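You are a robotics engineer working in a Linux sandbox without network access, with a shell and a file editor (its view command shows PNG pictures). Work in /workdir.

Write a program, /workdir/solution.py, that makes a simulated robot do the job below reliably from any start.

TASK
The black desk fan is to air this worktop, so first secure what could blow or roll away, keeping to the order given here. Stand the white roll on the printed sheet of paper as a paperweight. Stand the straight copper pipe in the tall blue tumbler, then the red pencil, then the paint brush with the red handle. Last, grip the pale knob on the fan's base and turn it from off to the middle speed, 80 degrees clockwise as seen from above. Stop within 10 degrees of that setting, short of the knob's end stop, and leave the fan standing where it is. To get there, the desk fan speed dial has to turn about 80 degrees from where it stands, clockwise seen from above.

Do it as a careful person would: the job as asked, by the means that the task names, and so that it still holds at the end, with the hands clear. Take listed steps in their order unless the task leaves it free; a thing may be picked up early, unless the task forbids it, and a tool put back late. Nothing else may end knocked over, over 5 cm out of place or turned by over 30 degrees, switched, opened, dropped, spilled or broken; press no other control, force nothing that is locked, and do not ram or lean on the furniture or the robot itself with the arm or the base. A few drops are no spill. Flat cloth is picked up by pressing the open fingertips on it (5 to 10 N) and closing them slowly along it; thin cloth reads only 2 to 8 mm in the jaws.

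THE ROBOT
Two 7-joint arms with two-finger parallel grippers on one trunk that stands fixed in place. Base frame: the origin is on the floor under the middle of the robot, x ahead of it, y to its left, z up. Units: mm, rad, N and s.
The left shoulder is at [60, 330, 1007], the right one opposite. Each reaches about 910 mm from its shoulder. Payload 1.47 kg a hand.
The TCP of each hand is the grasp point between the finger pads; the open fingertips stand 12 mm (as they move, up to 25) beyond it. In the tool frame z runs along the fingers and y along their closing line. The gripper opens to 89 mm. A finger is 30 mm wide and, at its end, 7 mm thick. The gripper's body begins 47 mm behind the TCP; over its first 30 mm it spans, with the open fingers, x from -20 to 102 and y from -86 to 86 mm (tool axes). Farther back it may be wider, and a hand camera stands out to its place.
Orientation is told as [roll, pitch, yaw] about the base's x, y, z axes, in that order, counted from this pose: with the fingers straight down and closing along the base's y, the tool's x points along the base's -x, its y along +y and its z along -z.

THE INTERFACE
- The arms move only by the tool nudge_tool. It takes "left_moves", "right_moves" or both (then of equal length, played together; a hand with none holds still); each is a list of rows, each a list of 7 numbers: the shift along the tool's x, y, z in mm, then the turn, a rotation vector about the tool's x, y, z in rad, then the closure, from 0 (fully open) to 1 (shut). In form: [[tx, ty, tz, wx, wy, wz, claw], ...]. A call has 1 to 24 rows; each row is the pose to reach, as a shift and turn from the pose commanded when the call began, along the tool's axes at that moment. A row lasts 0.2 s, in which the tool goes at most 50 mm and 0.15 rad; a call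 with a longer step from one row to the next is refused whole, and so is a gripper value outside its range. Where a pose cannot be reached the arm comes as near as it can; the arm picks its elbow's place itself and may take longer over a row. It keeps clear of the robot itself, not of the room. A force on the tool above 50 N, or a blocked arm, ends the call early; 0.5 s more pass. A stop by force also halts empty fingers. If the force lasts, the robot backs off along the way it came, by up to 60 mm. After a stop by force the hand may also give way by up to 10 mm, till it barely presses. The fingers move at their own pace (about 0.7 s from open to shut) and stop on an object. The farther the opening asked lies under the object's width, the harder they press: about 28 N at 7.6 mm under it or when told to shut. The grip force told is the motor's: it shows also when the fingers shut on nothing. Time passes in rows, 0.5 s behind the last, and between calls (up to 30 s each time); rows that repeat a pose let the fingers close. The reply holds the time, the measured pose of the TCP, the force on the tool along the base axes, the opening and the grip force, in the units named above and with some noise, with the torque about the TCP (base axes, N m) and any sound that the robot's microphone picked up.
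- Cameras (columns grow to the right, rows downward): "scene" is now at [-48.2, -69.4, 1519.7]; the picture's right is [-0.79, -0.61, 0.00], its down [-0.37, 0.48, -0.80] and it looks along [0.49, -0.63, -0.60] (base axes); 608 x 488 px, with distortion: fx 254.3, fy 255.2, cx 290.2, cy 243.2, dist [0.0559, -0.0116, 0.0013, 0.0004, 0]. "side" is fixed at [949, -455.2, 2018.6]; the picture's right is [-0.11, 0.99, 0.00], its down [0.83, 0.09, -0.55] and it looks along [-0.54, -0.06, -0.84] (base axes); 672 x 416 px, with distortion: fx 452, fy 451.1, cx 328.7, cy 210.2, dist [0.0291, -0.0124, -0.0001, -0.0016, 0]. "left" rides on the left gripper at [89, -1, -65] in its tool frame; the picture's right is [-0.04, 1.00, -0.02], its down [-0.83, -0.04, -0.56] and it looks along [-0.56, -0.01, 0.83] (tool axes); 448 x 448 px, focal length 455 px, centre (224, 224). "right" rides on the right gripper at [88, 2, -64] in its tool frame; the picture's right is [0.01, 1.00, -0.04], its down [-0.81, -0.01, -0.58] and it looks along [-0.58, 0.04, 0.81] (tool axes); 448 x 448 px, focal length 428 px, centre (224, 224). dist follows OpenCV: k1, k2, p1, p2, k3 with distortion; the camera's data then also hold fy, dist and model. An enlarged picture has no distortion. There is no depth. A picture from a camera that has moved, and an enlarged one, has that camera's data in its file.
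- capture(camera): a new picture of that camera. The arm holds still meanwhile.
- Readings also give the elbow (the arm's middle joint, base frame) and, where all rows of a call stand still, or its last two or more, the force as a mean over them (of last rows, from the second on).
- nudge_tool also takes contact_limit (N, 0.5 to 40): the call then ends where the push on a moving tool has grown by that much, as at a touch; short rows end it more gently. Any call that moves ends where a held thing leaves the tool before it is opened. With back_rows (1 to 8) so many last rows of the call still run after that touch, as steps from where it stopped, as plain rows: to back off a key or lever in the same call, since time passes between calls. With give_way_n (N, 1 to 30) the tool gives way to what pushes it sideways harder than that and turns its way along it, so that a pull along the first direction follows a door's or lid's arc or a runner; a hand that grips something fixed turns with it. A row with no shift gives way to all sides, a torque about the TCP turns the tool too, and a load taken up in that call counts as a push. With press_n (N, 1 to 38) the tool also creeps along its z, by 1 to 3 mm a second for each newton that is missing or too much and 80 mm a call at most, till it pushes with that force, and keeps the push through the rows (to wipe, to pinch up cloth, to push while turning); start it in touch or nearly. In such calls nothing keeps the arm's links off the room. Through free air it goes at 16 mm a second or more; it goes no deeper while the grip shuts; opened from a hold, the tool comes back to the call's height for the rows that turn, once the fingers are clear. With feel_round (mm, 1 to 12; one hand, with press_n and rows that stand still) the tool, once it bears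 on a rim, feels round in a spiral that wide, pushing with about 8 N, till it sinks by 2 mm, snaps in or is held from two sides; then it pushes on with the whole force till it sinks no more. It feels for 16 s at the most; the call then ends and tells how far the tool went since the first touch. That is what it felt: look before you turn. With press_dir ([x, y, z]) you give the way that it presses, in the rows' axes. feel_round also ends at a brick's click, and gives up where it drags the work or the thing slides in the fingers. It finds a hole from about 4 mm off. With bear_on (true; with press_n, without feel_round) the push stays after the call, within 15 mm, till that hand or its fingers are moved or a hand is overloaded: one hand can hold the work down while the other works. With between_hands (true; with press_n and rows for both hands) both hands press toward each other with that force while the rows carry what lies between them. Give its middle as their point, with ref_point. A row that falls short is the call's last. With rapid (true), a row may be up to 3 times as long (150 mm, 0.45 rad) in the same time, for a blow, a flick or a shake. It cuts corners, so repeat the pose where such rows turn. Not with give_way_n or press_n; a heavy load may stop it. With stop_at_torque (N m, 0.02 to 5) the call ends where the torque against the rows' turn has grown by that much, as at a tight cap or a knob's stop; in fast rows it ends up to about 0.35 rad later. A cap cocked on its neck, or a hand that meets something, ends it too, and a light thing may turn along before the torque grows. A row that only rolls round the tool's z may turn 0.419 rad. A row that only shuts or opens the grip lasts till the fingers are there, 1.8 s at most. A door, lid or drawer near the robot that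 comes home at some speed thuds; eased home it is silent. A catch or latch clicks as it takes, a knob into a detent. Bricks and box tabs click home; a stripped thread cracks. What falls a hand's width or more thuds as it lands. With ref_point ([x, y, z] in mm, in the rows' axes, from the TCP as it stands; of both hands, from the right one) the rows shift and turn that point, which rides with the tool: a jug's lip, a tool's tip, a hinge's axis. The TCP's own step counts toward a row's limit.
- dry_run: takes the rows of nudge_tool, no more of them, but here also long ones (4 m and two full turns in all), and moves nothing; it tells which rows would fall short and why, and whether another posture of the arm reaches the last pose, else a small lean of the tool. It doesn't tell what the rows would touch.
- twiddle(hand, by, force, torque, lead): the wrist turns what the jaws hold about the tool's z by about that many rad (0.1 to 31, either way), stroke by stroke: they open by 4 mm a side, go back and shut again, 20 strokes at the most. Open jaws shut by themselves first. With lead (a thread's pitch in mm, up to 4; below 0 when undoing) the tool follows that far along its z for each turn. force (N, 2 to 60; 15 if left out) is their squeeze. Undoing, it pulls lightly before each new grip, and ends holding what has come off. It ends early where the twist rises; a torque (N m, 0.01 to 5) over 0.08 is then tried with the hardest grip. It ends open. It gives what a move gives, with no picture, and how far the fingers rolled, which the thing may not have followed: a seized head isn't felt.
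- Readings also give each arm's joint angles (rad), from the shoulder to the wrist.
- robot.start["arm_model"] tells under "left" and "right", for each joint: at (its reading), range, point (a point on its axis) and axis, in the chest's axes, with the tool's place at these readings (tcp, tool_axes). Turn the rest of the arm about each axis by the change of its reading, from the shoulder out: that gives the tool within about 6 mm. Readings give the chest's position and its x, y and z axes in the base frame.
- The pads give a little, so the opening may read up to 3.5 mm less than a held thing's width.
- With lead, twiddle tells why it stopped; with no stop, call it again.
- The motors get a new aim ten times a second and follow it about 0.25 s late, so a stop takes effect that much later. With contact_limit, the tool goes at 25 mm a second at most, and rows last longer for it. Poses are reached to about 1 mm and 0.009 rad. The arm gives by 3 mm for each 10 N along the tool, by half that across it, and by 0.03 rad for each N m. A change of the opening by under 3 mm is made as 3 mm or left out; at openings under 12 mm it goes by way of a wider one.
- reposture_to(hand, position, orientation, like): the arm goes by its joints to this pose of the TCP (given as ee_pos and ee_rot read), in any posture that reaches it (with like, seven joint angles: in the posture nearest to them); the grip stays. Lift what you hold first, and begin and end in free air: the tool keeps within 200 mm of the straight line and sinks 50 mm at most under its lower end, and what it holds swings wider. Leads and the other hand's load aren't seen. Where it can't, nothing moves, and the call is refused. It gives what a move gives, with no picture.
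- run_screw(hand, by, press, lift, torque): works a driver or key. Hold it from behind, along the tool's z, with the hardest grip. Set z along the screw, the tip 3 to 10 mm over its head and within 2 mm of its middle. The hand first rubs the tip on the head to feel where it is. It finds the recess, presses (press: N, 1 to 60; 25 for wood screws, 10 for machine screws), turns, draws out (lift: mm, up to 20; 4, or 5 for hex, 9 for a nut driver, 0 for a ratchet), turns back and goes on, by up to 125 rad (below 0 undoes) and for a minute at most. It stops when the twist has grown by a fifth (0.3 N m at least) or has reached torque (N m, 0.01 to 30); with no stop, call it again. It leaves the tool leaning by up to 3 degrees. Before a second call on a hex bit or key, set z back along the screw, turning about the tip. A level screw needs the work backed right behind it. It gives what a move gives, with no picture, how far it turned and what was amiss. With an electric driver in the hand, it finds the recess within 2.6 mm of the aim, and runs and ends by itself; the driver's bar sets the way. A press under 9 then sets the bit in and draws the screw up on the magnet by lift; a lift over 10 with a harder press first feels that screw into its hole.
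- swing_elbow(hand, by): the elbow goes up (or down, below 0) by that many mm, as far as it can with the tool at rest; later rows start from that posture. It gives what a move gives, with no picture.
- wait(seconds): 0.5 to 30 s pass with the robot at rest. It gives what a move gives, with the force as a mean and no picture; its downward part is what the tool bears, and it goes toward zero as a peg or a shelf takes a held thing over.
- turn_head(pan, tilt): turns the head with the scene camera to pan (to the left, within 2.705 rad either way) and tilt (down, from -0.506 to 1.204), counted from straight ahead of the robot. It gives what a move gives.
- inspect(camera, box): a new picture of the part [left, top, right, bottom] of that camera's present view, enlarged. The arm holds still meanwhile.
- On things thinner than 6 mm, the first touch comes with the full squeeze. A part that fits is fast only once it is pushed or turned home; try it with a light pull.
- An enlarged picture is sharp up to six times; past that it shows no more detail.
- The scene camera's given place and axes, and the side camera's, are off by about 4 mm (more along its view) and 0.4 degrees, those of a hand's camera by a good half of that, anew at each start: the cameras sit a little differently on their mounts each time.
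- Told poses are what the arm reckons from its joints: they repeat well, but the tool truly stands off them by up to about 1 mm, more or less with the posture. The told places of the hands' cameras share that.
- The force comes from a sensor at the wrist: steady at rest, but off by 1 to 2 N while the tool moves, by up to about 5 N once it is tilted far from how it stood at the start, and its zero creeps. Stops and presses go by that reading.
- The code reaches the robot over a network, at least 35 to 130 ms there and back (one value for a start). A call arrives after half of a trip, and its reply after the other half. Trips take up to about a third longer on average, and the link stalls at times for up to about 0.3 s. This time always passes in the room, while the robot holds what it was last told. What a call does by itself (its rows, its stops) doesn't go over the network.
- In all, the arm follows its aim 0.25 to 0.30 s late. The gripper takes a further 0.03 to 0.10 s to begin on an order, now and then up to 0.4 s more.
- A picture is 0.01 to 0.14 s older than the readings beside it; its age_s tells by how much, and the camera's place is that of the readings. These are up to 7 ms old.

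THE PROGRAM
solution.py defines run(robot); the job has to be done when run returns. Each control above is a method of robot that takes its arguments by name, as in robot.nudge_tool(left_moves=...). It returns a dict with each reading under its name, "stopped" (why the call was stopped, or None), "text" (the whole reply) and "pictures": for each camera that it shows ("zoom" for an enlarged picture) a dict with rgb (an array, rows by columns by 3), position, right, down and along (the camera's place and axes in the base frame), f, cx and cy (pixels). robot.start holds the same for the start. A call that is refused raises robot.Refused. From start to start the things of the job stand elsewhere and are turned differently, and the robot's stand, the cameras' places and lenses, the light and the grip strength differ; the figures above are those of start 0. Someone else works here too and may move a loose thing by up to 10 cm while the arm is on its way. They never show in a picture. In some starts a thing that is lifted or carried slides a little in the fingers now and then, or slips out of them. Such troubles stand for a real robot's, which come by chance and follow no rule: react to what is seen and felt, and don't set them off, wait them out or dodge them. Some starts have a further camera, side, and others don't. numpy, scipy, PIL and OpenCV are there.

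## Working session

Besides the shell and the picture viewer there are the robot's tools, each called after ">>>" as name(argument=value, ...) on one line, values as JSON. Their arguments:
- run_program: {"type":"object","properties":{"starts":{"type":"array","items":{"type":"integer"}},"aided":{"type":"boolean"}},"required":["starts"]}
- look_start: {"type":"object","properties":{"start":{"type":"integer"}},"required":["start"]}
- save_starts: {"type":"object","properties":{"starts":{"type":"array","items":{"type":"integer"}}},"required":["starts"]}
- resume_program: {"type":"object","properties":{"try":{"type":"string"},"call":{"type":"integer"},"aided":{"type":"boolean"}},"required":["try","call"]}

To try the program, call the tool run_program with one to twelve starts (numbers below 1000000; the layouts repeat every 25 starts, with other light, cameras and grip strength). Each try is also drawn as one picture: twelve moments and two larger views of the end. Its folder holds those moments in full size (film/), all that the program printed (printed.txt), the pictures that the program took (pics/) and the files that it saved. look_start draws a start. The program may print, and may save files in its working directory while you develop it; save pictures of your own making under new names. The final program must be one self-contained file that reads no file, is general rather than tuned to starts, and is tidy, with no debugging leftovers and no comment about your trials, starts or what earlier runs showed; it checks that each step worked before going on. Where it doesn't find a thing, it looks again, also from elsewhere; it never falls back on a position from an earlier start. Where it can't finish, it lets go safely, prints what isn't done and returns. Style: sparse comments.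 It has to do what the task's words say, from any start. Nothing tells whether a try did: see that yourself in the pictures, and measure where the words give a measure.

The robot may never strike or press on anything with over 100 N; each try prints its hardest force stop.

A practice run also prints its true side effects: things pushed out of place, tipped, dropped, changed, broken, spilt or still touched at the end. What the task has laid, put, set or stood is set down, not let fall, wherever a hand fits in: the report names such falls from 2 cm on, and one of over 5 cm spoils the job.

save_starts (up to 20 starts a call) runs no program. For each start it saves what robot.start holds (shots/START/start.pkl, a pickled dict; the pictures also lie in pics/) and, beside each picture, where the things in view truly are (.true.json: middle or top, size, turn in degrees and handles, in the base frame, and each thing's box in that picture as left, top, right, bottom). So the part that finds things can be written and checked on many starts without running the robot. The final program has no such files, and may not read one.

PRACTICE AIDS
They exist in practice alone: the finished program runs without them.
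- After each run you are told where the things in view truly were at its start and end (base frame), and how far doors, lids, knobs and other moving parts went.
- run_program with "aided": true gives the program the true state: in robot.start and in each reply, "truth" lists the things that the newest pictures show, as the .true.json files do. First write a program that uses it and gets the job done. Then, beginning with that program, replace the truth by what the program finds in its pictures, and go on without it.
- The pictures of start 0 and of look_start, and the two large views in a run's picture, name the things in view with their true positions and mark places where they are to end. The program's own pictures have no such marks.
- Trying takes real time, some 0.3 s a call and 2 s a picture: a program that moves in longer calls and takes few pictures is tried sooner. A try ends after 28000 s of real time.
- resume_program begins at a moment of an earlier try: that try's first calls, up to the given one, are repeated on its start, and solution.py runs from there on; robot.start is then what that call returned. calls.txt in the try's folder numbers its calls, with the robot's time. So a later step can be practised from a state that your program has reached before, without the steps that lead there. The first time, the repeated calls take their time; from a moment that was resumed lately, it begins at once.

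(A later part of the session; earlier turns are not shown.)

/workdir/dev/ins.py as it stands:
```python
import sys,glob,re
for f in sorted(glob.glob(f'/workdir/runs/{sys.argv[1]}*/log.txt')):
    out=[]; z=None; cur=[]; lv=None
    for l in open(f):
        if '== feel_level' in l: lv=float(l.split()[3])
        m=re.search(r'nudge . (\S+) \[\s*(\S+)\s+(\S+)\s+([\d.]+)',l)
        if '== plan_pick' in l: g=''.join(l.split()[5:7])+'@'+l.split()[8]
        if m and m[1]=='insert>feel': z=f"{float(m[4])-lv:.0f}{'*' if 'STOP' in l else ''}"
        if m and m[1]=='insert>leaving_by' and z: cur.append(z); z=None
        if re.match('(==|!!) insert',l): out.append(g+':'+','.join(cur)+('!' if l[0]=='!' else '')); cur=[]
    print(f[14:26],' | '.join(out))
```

>>> run_program(starts=[324,339,346,338,331,332,333,326,327,328,329,334])

```text
start 324: the program ran to its end; ended at 388 s after 201 calls; force stops 0; side effects: none; picture: runs/023_start324/film.png
truly, at the start (base frame, mm): masking film roll middle [772.0, 350.0, 984.0], turned -109.0 degrees; delivery note middle [801.0, 2.0, 934.0], its own corners [[723.0, 110.0, 934.0], [673.0, -35.0, 934.0], [879.0, -106.0, 934.0], [929.0, 39.0, 934.0]], 100% lying open; copper pipe offcut middle [651.0, 350.0, 941.0], turned -15.0 degrees; tall tumbler middle [496.0, 116.0, 1027.0], turned -169.0 degrees; carpenters pencil middle [482.0, 216.0, 938.0], turned -8.0 degrees; paint brush middle [738.0, 207.0, 943.0], turned 160.0 degrees; desk fan speed dial middle [554.0, -274.0, 983.0], turned to 0.0 degrees (shut 0.0, open 120.0); desk fan vanes middle [578.0, -291.0, 1209.0], turned to 0.0 degrees (shut 0.0, open 180.0); drink shaker lid middle [638.0, 542.0, 1128.0], turned 127.0 degrees
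truly, at the end (base frame, mm): masking film roll middle [800.0, 3.0, 985.0], turned -170.0 degrees; delivery note middle [801.0, 2.0, 934.0], its own corners [[723.0, 110.0, 934.0], [673.0, -35.0, 934.0], [879.0, -106.0, 934.0], [929.0, 39.0, 934.0]], 100% lying open; copper pipe offcut middle [508.0, 119.0, 1001.0], turned 157.0 degrees; tall tumbler middle [496.0, 116.0, 1027.0], turned -169.0 degrees; carpenters pencil middle [494.0, 103.0, 998.0], turned 175.0 degrees; paint brush middle [493.0, 122.0, 1052.0], turned -39.0 degrees; desk fan speed dial middle [553.0, -274.0, 983.0], turned to 79.9 degrees (shut 0.0, open 120.0)
truly, parts that move: desk fan speed dial turns from 0 (shut) to 120 (open) degrees: 0 at the start, 0 to 79.9 on the way, 79.9 at the end; desk fan vanes turns from 0 (shut) to 180 (open) degrees: 0 at the start, 0 to 44825.6 on the way, 44825.6 at the end; shallow glass cupboard door turns from 0 (shut) to 100 (open) degrees: 0 at the start, 0 to 0 on the way, 0 at the end; outer curved door turns from 0 (shut) to 80 (open) degrees: 0 at the start, 0 to 0 on the way, 0 at the end

start 339: the program ran to its end; ended at 538 s after 271 calls; force stops 0; side effects: none; picture: runs/023_start339/film.png
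truly, at the start (base frame, mm): masking film roll middle [810.0, 182.0, 977.0], turned 90.0 degrees; delivery note middle [827.0, -141.0, 927.0], its own corners [[757.0, -27.0, 927.0], [697.0, -168.0, 927.0], [896.0, -254.0, 928.0], [957.0, -114.0, 927.0]], 100% lying open; copper pipe offcut middle [644.0, 107.0, 935.0], turned 66.0 degrees; tall tumbler middle [615.0, -250.0, 1020.0], turned -158.0 degrees; carpenters pencil middle [490.0, 124.0, 931.0], turned -66.0 degrees; paint brush middle [820.0, 87.0, 936.0], turned 177.0 degrees; desk fan speed dial middle [545.0, -444.0, 976.0], turned to 0.0 degrees (shut 0.0, open 120.0); desk fan vanes middle [575.0, -443.0, 1201.0], turned to 0.0 degrees (shut 0.0, open 180.0)
truly, at the end (base frame, mm): masking film roll middle [802.0, -131.0, 977.0], turned 34.0 degrees; delivery note middle [827.0, -141.0, 927.0], its own corners [[758.0, -27.0, 927.0], [697.0, -168.0, 927.0], [896.0, -254.0, 928.0], [957.0, -114.0, 927.0]], 100% lying open; copper pipe offcut middle [630.0, -266.0, 993.0], turned 155.0 degrees; tall tumbler middle [615.0, -250.0, 1020.0], turned -159.0 degrees; carpenters pencil middle [640.0, -242.0, 996.0], turned -58.0 degrees; paint brush middle [618.0, -251.0, 1045.0], turned -38.0 degrees; desk fan speed dial middle [546.0, -445.0, 976.0], turned to 81.5 degrees (shut 0.0, open 120.0)
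truly, parts that move: desk fan speed dial turns from 0 (shut) to 120 (open) degrees: 0 at the start, 0 to 81.5 on the way, 81.5 at the end; desk fan vanes turns from 0 (shut) to 180 (open) degrees: 0 at the start, 0 to 55642.5 on the way, 55642.5 at the end; shallow glass cupboard door turns from 0 (shut) to 100 (open) degrees: 0 at the start, 0 to 0 on the way, 0 at the end

start 346: the program ran to its end; ended at 351 s after 195 calls; force stops 0; side effects: none; picture: runs/023_start346/film.png
truly, at the start (base frame, mm): masking film roll middle [560.0, 845.0, 1021.0], turned 54.0 degrees; delivery note middle [727.0, 516.0, 969.0], its own corners [[591.0, 541.0, 969.0], [657.0, 396.0, 969.0], [862.0, 490.0, 969.0], [796.0, 635.0, 969.0]], 100% lying open; copper pipe offcut middle [237.0, 602.0, 977.0], turned 153.0 degrees; tall tumbler middle [512.0, 240.0, 1066.0], turned 144.0 degrees; carpenters pencil middle [367.0, 448.0, 973.0], turned 153.0 degrees; paint brush middle [492.0, 625.0, 978.0], turned -127.0 degrees; desk fan speed dial middle [793.0, 72.0, 1020.0], turned to 0.0 degrees (shut 0.0, open 120.0); drink shaker lid middle [263.0, 712.0, 1170.0], turned -154.0 degrees; drink shaker middle [263.0, 712.0, 1054.0], turned -154.0 degrees
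truly, at the end (base frame, mm): masking film roll middle [728.0, 516.0, 1021.0], turned -6.0 degrees; delivery note middle [727.0, 515.0, 969.0], its own corners [[591.0, 540.0, 969.0], [657.0, 395.0, 969.0], [862.0, 490.0, 969.0], [796.0, 634.0, 969.0]], 100% lying open; copper pipe offcut middle [529.0, 231.0, 1038.0], turned 162.0 degrees; tall tumbler middle [512.0, 240.0, 1066.0], turned 144.0 degrees; carpenters pencil middle [524.0, 262.0, 1041.0], turned 60.0 degrees; paint brush middle [515.0, 238.0, 1091.0], turned -20.0 degrees; desk fan speed dial middle [794.0, 72.0, 1020.0], turned to 80.9 degrees (shut 0.0, open 120.0)
truly, parts that move: desk fan speed dial turns from 0 (shut) to 120 (open) degrees: 0 at the start, 0 to 80.9 on the way, 80.9 at the end; desk fan vanes turns from 0 (shut) to 180 (open) degrees: 0 at the start, 0 to 65122.4 on the way, 65122.4 at the end; shallow glass cupboard door turns from 0 (shut) to 100 (open) degrees: 0 at the start, 0 to 0 on the way, 0 at the end

start 338: the program ran to its end; ended at 394 s after 216 calls; force stops 0; side effects: none; picture: runs/023_start338/film.png
truly, at the start (base frame, mm): masking film roll middle [753.0, -810.0, 906.0], turned 93.0 degrees; delivery note middle [387.0, -833.0, 858.0], its own corners [[491.0, -769.0, 858.0], [362.0, -714.0, 858.0], [284.0, -897.0, 858.0], [413.0, -951.0, 858.0]], 100% lying open; copper pipe offcut middle [703.0, -666.0, 865.0], turned 88.0 degrees; tall tumbler middle [427.0, -666.0, 943.0], turned 36.0 degrees; carpenters pencil middle [616.0, -629.0, 861.0], turned -55.0 degrees; paint brush middle [638.0, -901.0, 866.0], turned -99.0 degrees; desk fan speed dial middle [76.0, -578.0, 903.0], turned to 0.0 degrees (shut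 0.0, open 120.0); desk fan vanes middle [86.0, -603.0, 1108.0], turned to 0.0 degrees (shut 0.0, open 180.0)
truly, at the end (base frame, mm): masking film roll middle [387.0, -832.0, 906.0], turned 63.0 degrees; delivery note middle [387.0, -833.0, 858.0], its own corners [[491.0, -769.0, 858.0], [362.0, -714.0, 858.0], [284.0, -896.0, 858.0], [413.0, -952.0, 858.0]], 100% lying open; copper pipe offcut middle [418.0, -680.0, 919.0], turned -117.0 degrees; tall tumbler middle [427.0, -666.0, 943.0], turned 36.0 degrees; carpenters pencil middle [413.0, -657.0, 918.0], turned 68.0 degrees; paint brush middle [425.0, -669.0, 965.0], turned -141.0 degrees; desk fan speed dial middle [76.0, -578.0, 903.0], turned to 81.2 degrees (shut 0.0, open 120.0)
truly, parts that move: desk fan speed dial turns from 0 (shut) to 120 (open) degrees: 0 at the start, 0 to 81.2 on the way, 81.2 at the end; desk fan vanes turns from 0 (shut) to 180 (open) degrees: 0 at the start, 0 to 94004.8 on the way, 94004.8 at the end; shallow glass cupboard door turns from 0 (shut) to 100 (open) degrees: 18.1 at the start, 18.1 to 18.1 on the way, 18.1 at the end; outer curved door turns from 0 (shut) to 80 (open) degrees: 0 at the start, 0 to 0 on the way, 0 at the end; shallow china cupboard door turns from 0 (shut) to 100 (open) degrees: 0 at the start, 0 to 0 on the way, 0 at the end

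start 331: the program ran to its end; ended at 387 s after 213 calls; force stops 0; side effects: none; picture: runs/023_start331/film.png
truly, at the start (base frame, mm): masking film roll middle [692.0, -634.0, 970.0], turned -61.0 degrees; delivery note middle [447.0, -887.0, 922.0], its own corners [[481.0, -759.0, 922.0], [338.0, -813.0, 922.0], [413.0, -1015.0, 922.0], [556.0, -962.0, 922.0]], 100% lying open; copper pipe offcut middle [397.0, -577.0, 929.0], turned -53.0 degrees; tall tumbler middle [260.0, -686.0, 1015.0], turned 4.0 degrees; carpenters pencil middle [428.0, -453.0, 926.0], turned 7.0 degrees; paint brush middle [604.0, -694.0, 931.0], turned -43.0 degrees; desk fan speed dial middle [96.0, -872.0, 971.0], turned to 0.0 degrees (shut 0.0, open 120.0); drink shaker lid middle [655.0, -469.0, 1125.0], turned 141.0 degrees
truly, at the end (base frame, mm): masking film roll middle [447.0, -887.0, 971.0], turned 148.0 degrees; delivery note middle [447.0, -887.0, 922.0], its own corners [[480.0, -759.0, 922.0], [337.0, -813.0, 922.0], [413.0, -1015.0, 922.0], [556.0, -962.0, 922.0]], 100% lying open; copper pipe offcut middle [283.0, -693.0, 988.0], turned 146.0 degrees; tall tumbler middle [260.0, -686.0, 1015.0], turned 4.0 degrees; carpenters pencil middle [254.0, -698.0, 986.0], turned 163.0 degrees; paint brush middle [252.0, -685.0, 1039.0], turned -18.0 degrees; desk fan speed dial middle [94.0, -873.0, 971.0], turned to 83.1 degrees (shut 0.0, open 120.0)
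truly, parts that move: desk fan speed dial turns from 0 (shut) to 120 (open) degrees: 0 at the start, 0 to 83.2 on the way, 83.1 at the end; desk fan vanes turns from 0 (shut) to 180 (open) degrees: 0 at the start, 0 to 87665.2 on the way, 87665.2 at the end; shallow glass cupboard door turns from 0 (shut) to 100 (open) degrees: 18.2 at the start, 18.2 to 18.2 on the way, 18.2 at the end

start 332: the program ran to its end; ended at 380 s after 200 calls; force stops 0; side effects: none; picture: runs/023_start332/film.png
truly, at the start (base frame, mm): masking film roll middle [338.0, 817.0, 1025.0], turned -165.0 degrees; delivery note middle [594.0, 597.0, 976.0], its own corners [[456.0, 610.0, 975.0], [535.0, 471.0, 975.0], [732.0, 583.0, 976.0], [653.0, 722.0, 975.0]], 100% lying open; copper pipe offcut middle [103.0, 581.0, 983.0], turned 145.0 degrees; tall tumbler middle [230.0, 441.0, 1072.0], turned -116.0 degrees; carpenters pencil middle [401.0, 395.0, 979.0], turned 46.0 degrees; paint brush middle [402.0, 741.0, 984.0], turned -135.0 degrees; desk fan speed dial middle [668.0, 153.0, 1026.0], turned to 0.0 degrees (shut 0.0, open 120.0)
truly, at the end (base frame, mm): masking film roll middle [595.0, 597.0, 1025.0], turned 134.0 degrees; delivery note middle [594.0, 597.0, 976.0], its own corners [[456.0, 611.0, 975.0], [534.0, 472.0, 975.0], [732.0, 582.0, 976.0], [654.0, 722.0, 975.0]], 100% lying open; copper pipe offcut middle [226.0, 459.0, 1045.0], turned 145.0 degrees; tall tumbler middle [230.0, 441.0, 1072.0], turned -116.0 degrees; carpenters pencil middle [219.0, 437.0, 1043.0], turned -50.0 degrees; paint brush middle [229.0, 441.0, 1096.0], turned 143.0 degrees; desk fan speed dial middle [667.0, 152.0, 1026.0], turned to 80.8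 degrees (shut 0.0, open 120.0)
truly, parts that move: desk fan speed dial turns from 0 (shut) to 120 (open) degrees: 0 at the start, 0 to 80.8 on the way, 80.8 at the end; desk fan vanes turns from 0 (shut) to 180 (open) degrees: 0 at the start, 0 to 63327.3 on the way, 63327.3 at the end; shallow glass cupboard door turns from 0 (shut) to 100 (open) degrees: 0 at the start, 0 to 0 on the way, 0 at the end

start 333: the program ran to its end; ended at 406 s after 220 calls; force stops 0; side effects: none; picture: runs/023_start333/film.png
truly, at the start (base frame, mm): masking film roll middle [768.0, 848.0, 944.0], turned -151.0 degrees; delivery note middle [778.0, 519.0, 897.0], its own corners [[697.0, 619.0, 897.0], [656.0, 477.0, 897.0], [858.0, 419.0, 897.0], [899.0, 562.0, 897.0]], 100% lying open; copper pipe offcut middle [674.0, 634.0, 904.0], turned 11.0 degrees; tall tumbler middle [540.0, 832.0, 987.0], turned -95.0 degrees; carpenters pencil middle [477.0, 877.0, 900.0], turned 87.0 degrees; paint brush middle [740.0, 739.0, 905.0], turned -176.0 degrees; desk fan speed dial middle [539.0, 193.0, 944.0], turned to 0.0 degrees (shut 0.0, open 120.0); desk fan vanes middle [565.0, 204.0, 1162.0], turned to 0.0 degrees (shut 0.0, open 180.0); desk fan middle [604.0, 220.0, 1096.0], turned -68.0 degrees
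truly, at the end (base frame, mm): masking film roll middle [778.0, 519.0, 944.0], turned 152.0 degrees; delivery note middle [779.0, 518.0, 897.0], its own corners [[699.0, 618.0, 897.0], [658.0, 476.0, 897.0], [860.0, 418.0, 897.0], [901.0, 560.0, 897.0]], 100% lying open; copper pipe offcut middle [554.0, 844.0, 961.0], turned -146.0 degrees; tall tumbler middle [540.0, 832.0, 987.0], turned -95.0 degrees; carpenters pencil middle [545.0, 820.0, 959.0], turned -151.0 degrees; paint brush middle [542.0, 832.0, 1009.0], turned 3.0 degrees; desk fan speed dial middle [539.0, 193.0, 944.0], turned to 80.1 degrees (shut 0.0, open 120.0)
truly, parts that move: desk fan speed dial turns from 0 (shut) to 120 (open) degrees: 0 at the start, 0 to 80.1 on the way, 80.1 at the end; desk fan vanes turns from 0 (shut) to 180 (open) degrees: 0 at the start, 0 to 35745.8 on the way, 35745.8 at the end; shallow glass cupboard door turns from 0 (shut) to 100 (open) degrees: 19.7 at the start, 19.7 to 19.7 on the way, 19.7 at the end

start 326: the program ran to its end; ended at 366 s after 195 calls; force stops 0; side effects: none; picture: runs/023_start326/film.png
truly, at the start (base frame, mm): masking film roll middle [593.0, 777.0, 983.0], turned 106.0 degrees; delivery note middle [783.0, 496.0, 934.0], its own corners [[652.0, 522.0, 933.0], [715.0, 382.0, 933.0], [914.0, 471.0, 934.0], [851.0, 611.0, 933.0]], 100% lying open; copper pipe offcut middle [311.0, 577.0, 941.0], turned -156.0 degrees; tall tumbler middle [563.0, 253.0, 1027.0], turned -137.0 degrees; carpenters pencil middle [450.0, 435.0, 937.0], turned 83.0 degrees; paint brush middle [609.0, 646.0, 942.0], turned -136.0 degrees; desk fan speed dial middle [811.0, 71.0, 982.0], turned to 0.0 degrees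 (shut 0.0, open 120.0)
truly, at the end (base frame, mm): masking film roll middle [781.0, 497.0, 983.0], turned -21.0 degrees; delivery note middle [783.0, 496.0, 934.0], its own corners [[652.0, 522.0, 933.0], [715.0, 382.0, 933.0], [914.0, 471.0, 934.0], [851.0, 611.0, 933.0]], 100% lying open; copper pipe offcut middle [580.0, 255.0, 1000.0], turned 22.0 degrees; tall tumbler middle [563.0, 253.0, 1027.0], turned -137.0 degrees; carpenters pencil middle [557.0, 263.0, 998.0], turned -161.0 degrees; paint brush middle [564.0, 252.0, 1051.0], turned 68.0 degrees; desk fan speed dial middle [812.0, 70.0, 982.0], turned to 82.8 degrees (shut 0.0, open 120.0)
truly, parts that move: desk fan speed dial turns from 0 (shut) to 120 (open) degrees: 0 at the start, 0 to 82.8 on the way, 82.8 at the end; desk fan vanes turns from 0 (shut) to 180 (open) degrees: 0 at the start, 0 to 72235.1 on the way, 72235.1 at the end; shallow glass cupboard door turns from 0 (shut) to 100 (open) degrees: 0 at the start, 0 to 0 on the way, 0 at the end

start 327: the program ran to its end; ended at 448 s after 231 calls; force stops 0; side effects: none; picture: runs/023_start327/film.png
truly, at the start (base frame, mm): masking film roll middle [738.0, 388.0, 946.0], turned -173.0 degrees; delivery note middle [789.0, 23.0, 898.0], its own corners [[712.0, 126.0, 898.0], [666.0, -14.0, 898.0], [865.0, -80.0, 898.0], [912.0, 61.0, 898.0]], 100% lying open; copper pipe offcut middle [568.0, 148.0, 905.0], turned -66.0 degrees; tall tumbler middle [496.0, 310.0, 988.0], turned 142.0 degrees; carpenters pencil middle [697.0, 145.0, 901.0], turned -7.0 degrees; paint brush middle [797.0, 299.0, 906.0], turned -9.0 degrees; desk fan speed dial middle [545.0, -267.0, 945.0], turned to -0.0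 degrees (shut 0.0, open 120.0); desk fan vanes middle [574.0, -270.0, 1163.0], turned to 0.0 degrees (shut 0.0, open 180.0); desk fan middle [615.0, -274.0, 1097.0], turned -96.0 degrees
truly, at the end (base frame, mm): masking film roll middle [788.0, 23.0, 946.0], turned 99.0 degrees; delivery note middle [789.0, 23.0, 898.0], its own corners [[712.0, 126.0, 898.0], [666.0, -14.0, 898.0], [865.0, -80.0, 898.0], [911.0, 61.0, 898.0]], 100% lying open; copper pipe offcut middle [500.0, 303.0, 961.0], turned -82.0 degrees; tall tumbler middle [496.0, 310.0, 988.0], turned 142.0 degrees; carpenters pencil middle [472.0, 298.0, 965.0], turned 20.0 degrees; paint brush middle [490.0, 311.0, 1012.0], turned 3.0 degrees; desk fan speed dial middle [545.0, -267.0, 945.0], turned to 80.8 degrees (shut 0.0, open 120.0)
truly, parts that move: desk fan speed dial turns from 0 (shut) to 120 (open) degrees: -0 at the start, -0 to 80.8 on the way, 80.8 at the end; desk fan vanes turns from 0 (shut) to 180 (open) degrees: 0 at the start, 0 to 66998.3 on the way, 66998.3 at the end; shallow glass cupboard door turns from 0 (shut) to 100 (open) degrees: 0 at the start, 0 to 0 on the way, 0 at the end

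start 328: the program ran to its end; ended at 380 s after 200 calls; force stops 0; side effects: none; picture: runs/023_start328/film.png
truly, at the start (base frame, mm): masking film roll middle [827.0, 254.0, 907.0], turned 51.0 degrees; delivery note middle [808.0, -92.0, 860.0], its own corners [[734.0, 6.0, 860.0], [690.0, -129.0, 860.0], [882.0, -191.0, 860.0], [926.0, -56.0, 860.0]], 100% lying open; copper pipe offcut middle [570.0, 186.0, 867.0], turned 5.0 degrees; tall tumbler middle [537.0, 96.0, 946.0], turned -163.0 degrees; carpenters pencil middle [488.0, -63.0, 863.0], turned 150.0 degrees; paint brush middle [780.0, 118.0, 868.0], turned -178.0 degrees; desk fan speed dial middle [567.0, -385.0, 905.0], turned to 0.0 degrees (shut 0.0, open 120.0); desk fan vanes middle [594.0, -381.0, 1115.0], turned to 0.0 degrees (shut 0.0, open 180.0)
truly, at the end (base frame, mm): masking film roll middle [785.0, -84.0, 907.0], turned -9.0 degrees; delivery note middle [808.0, -93.0, 860.0], its own corners [[734.0, 6.0, 860.0], [690.0, -130.0, 860.0], [882.0, -191.0, 860.0], [926.0, -56.0, 860.0]], 100% lying open; copper pipe offcut middle [546.0, 109.0, 922.0], turned -132.0 degrees; tall tumbler middle [537.0, 96.0, 946.0], turned -163.0 degrees; carpenters pencil middle [544.0, 96.0, 922.0], turned -24.0 degrees; paint brush middle [539.0, 98.0, 969.0], turned 39.0 degrees; desk fan speed dial middle [567.0, -385.0, 905.0], turned to 79.4 degrees (shut 0.0, open 120.0)
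truly, parts that move: desk fan speed dial turns from 0 (shut) to 120 (open) degrees: 0 at the start, 0 to 79.4 on the way, 79.4 at the end; desk fan vanes turns from 0 (shut) to 180 (open) degrees: 0 at the start, 0 to 83929.3 on the way, 83929.3 at the end; shallow glass cupboard door turns from 0 (shut) to 100 (open) degrees: 0 at the start, 0 to 0 on the way, 0 at the end; shallow china cupboard door turns from 0 (shut) to 100 (open) degrees: 0 at the start, 0 to 0 on the way, 0 at the end; outer curved door turns from 0 (shut) to 80 (open) degrees: 0 at the start, 0 to 0 on the way, 0 at the end

start 329: the program ran to its end; ended at 335 s after 189 calls; force stops 0; side effects: none; picture: runs/023_start329/film.png
truly, at the start (base frame, mm): masking film roll middle [871.0, -252.0, 882.0], turned 5.0 degrees; delivery note middle [875.0, -578.0, 838.0], its own corners [[818.0, -473.0, 838.0], [756.0, -596.0, 838.0], [931.0, -684.0, 838.0], [993.0, -560.0, 838.0]], 100% lying open; copper pipe offcut middle [652.0, -345.0, 844.0], turned -63.0 degrees; tall tumbler middle [674.0, -633.0, 921.0], turned 89.0 degrees; carpenters pencil middle [601.0, -456.0, 841.0], turned -109.0 degrees; paint brush middle [890.0, -358.0, 845.0], turned 171.0 degrees; desk fan speed dial middle [602.0, -852.0, 882.0], turned to 0.0 degrees (shut 0.0, open 120.0)
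truly, at the end (base frame, mm): masking film roll middle [874.0, -578.0, 882.0], turned -84.0 degrees; delivery note middle [875.0, -579.0, 838.0], its own corners [[819.0, -473.0, 838.0], [757.0, -596.0, 838.0], [931.0, -684.0, 838.0], [993.0, -561.0, 838.0]], 100% lying open; copper pipe offcut middle [676.0, -641.0, 897.0], turned -59.0 degrees; tall tumbler middle [674.0, -633.0, 921.0], turned 89.0 degrees; carpenters pencil middle [671.0, -608.0, 900.0], turned -59.0 degrees; paint brush middle [668.0, -622.0, 944.0], turned -62.0 degrees; desk fan speed dial middle [602.0, -853.0, 882.0], turned to 83.1 degrees (shut 0.0, open 120.0)
truly, parts that move: desk fan speed dial turns from 0 (shut) to 120 (open) degrees: 0 at the start, 0 to 83.1 on the way, 83.1 at the end; desk fan vanes turns from 0 (shut) to 180 (open) degrees: 0 at the start, 0 to 88634.3 on the way, 88634.3 at the end; shallow glass cupboard door turns from 0 (shut) to 100 (open) degrees: 0 at the start, 0 to 0 on the way, 0 at the end; outer curved door turns from 0 (shut) to 80 (open) degrees: 15.3 at the start, 15.3 to 15.3 on the way, 15.3 at the end; shallow china cupboard door turns from 0 (shut) to 100 (open) degrees: 18.8 at the start, 18.8 to 18.8 on the way, 18.8 at the end

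start 334: the program ran to its end; ended at 359 s after 186 calls; force stops 0; side effects: none; picture: runs/023_start334/film.png
truly, at the start (base frame, mm): masking film roll middle [677.0, 875.0, 889.0], turned -172.0 degrees; delivery note middle [743.0, 532.0, 845.0], its own corners [[667.0, 624.0, 845.0], [631.0, 492.0, 845.0], [819.0, 440.0, 845.0], [855.0, 573.0, 845.0]], 100% lying open; copper pipe offcut middle [531.0, 691.0, 851.0], turned -166.0 degrees; tall tumbler middle [432.0, 645.0, 928.0], turned -8.0 degrees; carpenters pencil middle [490.0, 776.0, 848.0], turned 166.0 degrees; paint brush middle [698.0, 751.0, 852.0], turned 149.0 degrees; desk fan speed dial middle [527.0, 199.0, 889.0], turned to 0.0 degrees (shut 0.0, open 120.0); desk fan vanes middle [548.0, 215.0, 1091.0], turned to 0.0 degrees (shut 0.0, open 180.0); desk fan middle [579.0, 238.0, 1030.0], turned -52.0 degrees
truly, at the end (base frame, mm): masking film roll middle [742.0, 530.0, 889.0], turned 128.0 degrees; delivery note middle [743.0, 532.0, 845.0], its own corners [[667.0, 624.0, 845.0], [631.0, 492.0, 845.0], [818.0, 440.0, 845.0], [855.0, 573.0, 845.0]], 100% lying open; copper pipe offcut middle [416.0, 647.0, 905.0], turned 21.0 degrees; tall tumbler middle [432.0, 645.0, 928.0], turned -8.0 degrees; carpenters pencil middle [440.0, 624.0, 907.0], turned -61.0 degrees; paint brush middle [428.0, 643.0, 950.0], turned -164.0 degrees; desk fan speed dial middle [527.0, 198.0, 889.0], turned to 80.3 degrees (shut 0.0, open 120.0)
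truly, parts that move: desk fan speed dial turns from 0 (shut) to 120 (open) degrees: 0 at the start, 0 to 80.3 on the way, 80.3 at the end; desk fan vanes turns from 0 (shut) to 180 (open) degrees: 0 at the start, 0 to 69224.3 on the way, 69224.3 at the end; shallow glass cupboard door turns from 0 (shut) to 100 (open) degrees: 0 at the start, 0 to 0 on the way, 0 at the end; outer curved door turns from 0 (shut) to 80 (open) degrees: 15.6 at the start, 15.6 to 15.6 on the way, 15.6 at the end; shallow china cupboard door turns from 0 (shut) to 100 (open) degrees: 0 at the start, 0 to 0 on the way, 0 at the end
```

```bash
cd /workdir && ls && cat dev/build.sh && cat dev/tr.sh
```

```text
__pycache__
dev
pics
runs
shots
solution.py
src
start0
#!/bin/bash
cd /workdir; out=${OUT:-solution.py}; : > $out; first=1
for f in src/*.py "$@"; do [ $first = 1 ] || printf '\n\n' >> $out; first=0; cat $f >> $out; done
cp $out dev/sol.py 2>/dev/null; python3 -m py_compile $out
#!/bin/bash
cd /workdir/runs; for d in $1*; do echo "## $d pics $(grep -c PIC $d/log.txt) wide $(grep -c ' wide ' $d/log.txt) relay $(grep -c RELAY $d/log.txt) differ $(grep '== differ' $d/log.txt | cut -d' ' -f3 | tr '\n' ' ') tshare $(grep '== share tumbler' $d/log.txt | cut -d' ' -f4 | tr '\n' ' ')"; grep -n 'TROUBLE\|Error\|NOWAY' $d/log.txt | cut -c1-150; done
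```

```bash
cd /workdir && dev/tr.sh 023; python3 dev/ins.py 023 | head -80
```

```text
## 023_start324 pics 43 wide 0 relay 0 differ 0.95 0.56 0.69  tshare 1.0 1.0 0.99 
## 023_start326 pics 48 wide 0 relay 0 differ 0.97 0.47 0.96  tshare 1.0 1.0 0.98 
71:TROUBLE Trouble the roll is no longer where it was seen 
131:   NOWAY the arm took another posture than planned
## 023_start327 pics 51 wide 0 relay 1 differ 0.98 0.27 1.09  tshare 1.0 1.0 1.0 
74:TROUBLE Trouble the roll is no longer where it was seen 
## 023_start328 pics 43 wide 0 relay 0 differ 0.84 0.54 0.84  tshare 1.0 1.0 1.0 
## 023_start329 pics 42 wide 0 relay 0 differ 1.07 0.37 0.69  tshare 0.99 1.0 1.0 
88:   NOWAY the arm took another posture than planned
## 023_start331 pics 46 wide 0 relay 0 differ 1.03 0.59 0.74  tshare 1.0 1.0 1.0 
192:TROUBLE Trouble the brush slipped out of the fingers 
236:   NOWAY the arm took another posture than planned
## 023_start332 pics 51 wide 7 relay 0 differ 0.82 0.65 1.24  tshare 1.0 1.0 0.99 
## 023_start333 pics 46 wide 0 relay 1 differ 1.11 0.35 0.89  tshare 1.0 1.0 1.0 
## 023_start334 pics 43 wide 0 relay 0 differ 1.16 0.41 0.77  tshare 0.99 1.0 1.0 
## 023_start338 pics 46 wide 0 relay 1 differ 1.09 1.02 0.86  tshare 1.0 0.97 1.0 
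55:   NOWAY the arm took another posture than planned
238:   NOWAY the arm took another posture than planned
## 023_start339 pics 52 wide 0 relay 0 differ 1.02 0.43 0.45  tshare 0.99 0.99 1.0 
214:TROUBLE Trouble the brush met the tumbler's rim 
276:TROUBLE Trouble the brush does not go down into the tumbler 
## 023_start346 pics 48 wide 0 relay 0 differ 1.28 0.39 0.75  tshare 1.0 1.0 1.0 
173:TROUBLE Trouble the brush is no longer where it was seen 
209:   NOWAY the arm took another posture than planned
023_start324 45u@48:181 | 45u@52:220 | 0d@-69:293*,310*,291*,210
023_start326 30u@47:188 | 45u@51:219 | 0d@-68:209
023_start327 15u@46:188 | 30u@50:210 | 0d@-65:204
023_start328 60u@45:164 | 45u@48:207 | 15u@-64:200
023_start329 15u@42:175 | 15u@-45:191 | 30u@-60:193
023_start331 45u@48:179 | 30u@51:190 | 15u@-70:205
023_start332 15u@50:202 | 45u@54:191 | 0d@-72:219
023_start333 30u@46:182 | 45u@50:213 | 15u@-66:284*,300*,286*,207
023_start334 0d@-43:182 | 60u@46:159 | 30u@-39:193
023_start338 60u@-44:163 | 45u@47:170 | 0d@-64:195
023_start339 30u@47:188 | 30u@-51:217 | 30u@-68:311*,390! | 0d@-68:306*,306*,303*,307*,305*,303*,277*,304*! | 0d@-69:208
023_start346 45u@-49:187 | 45u@53:190 | 45u@-71:219
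```

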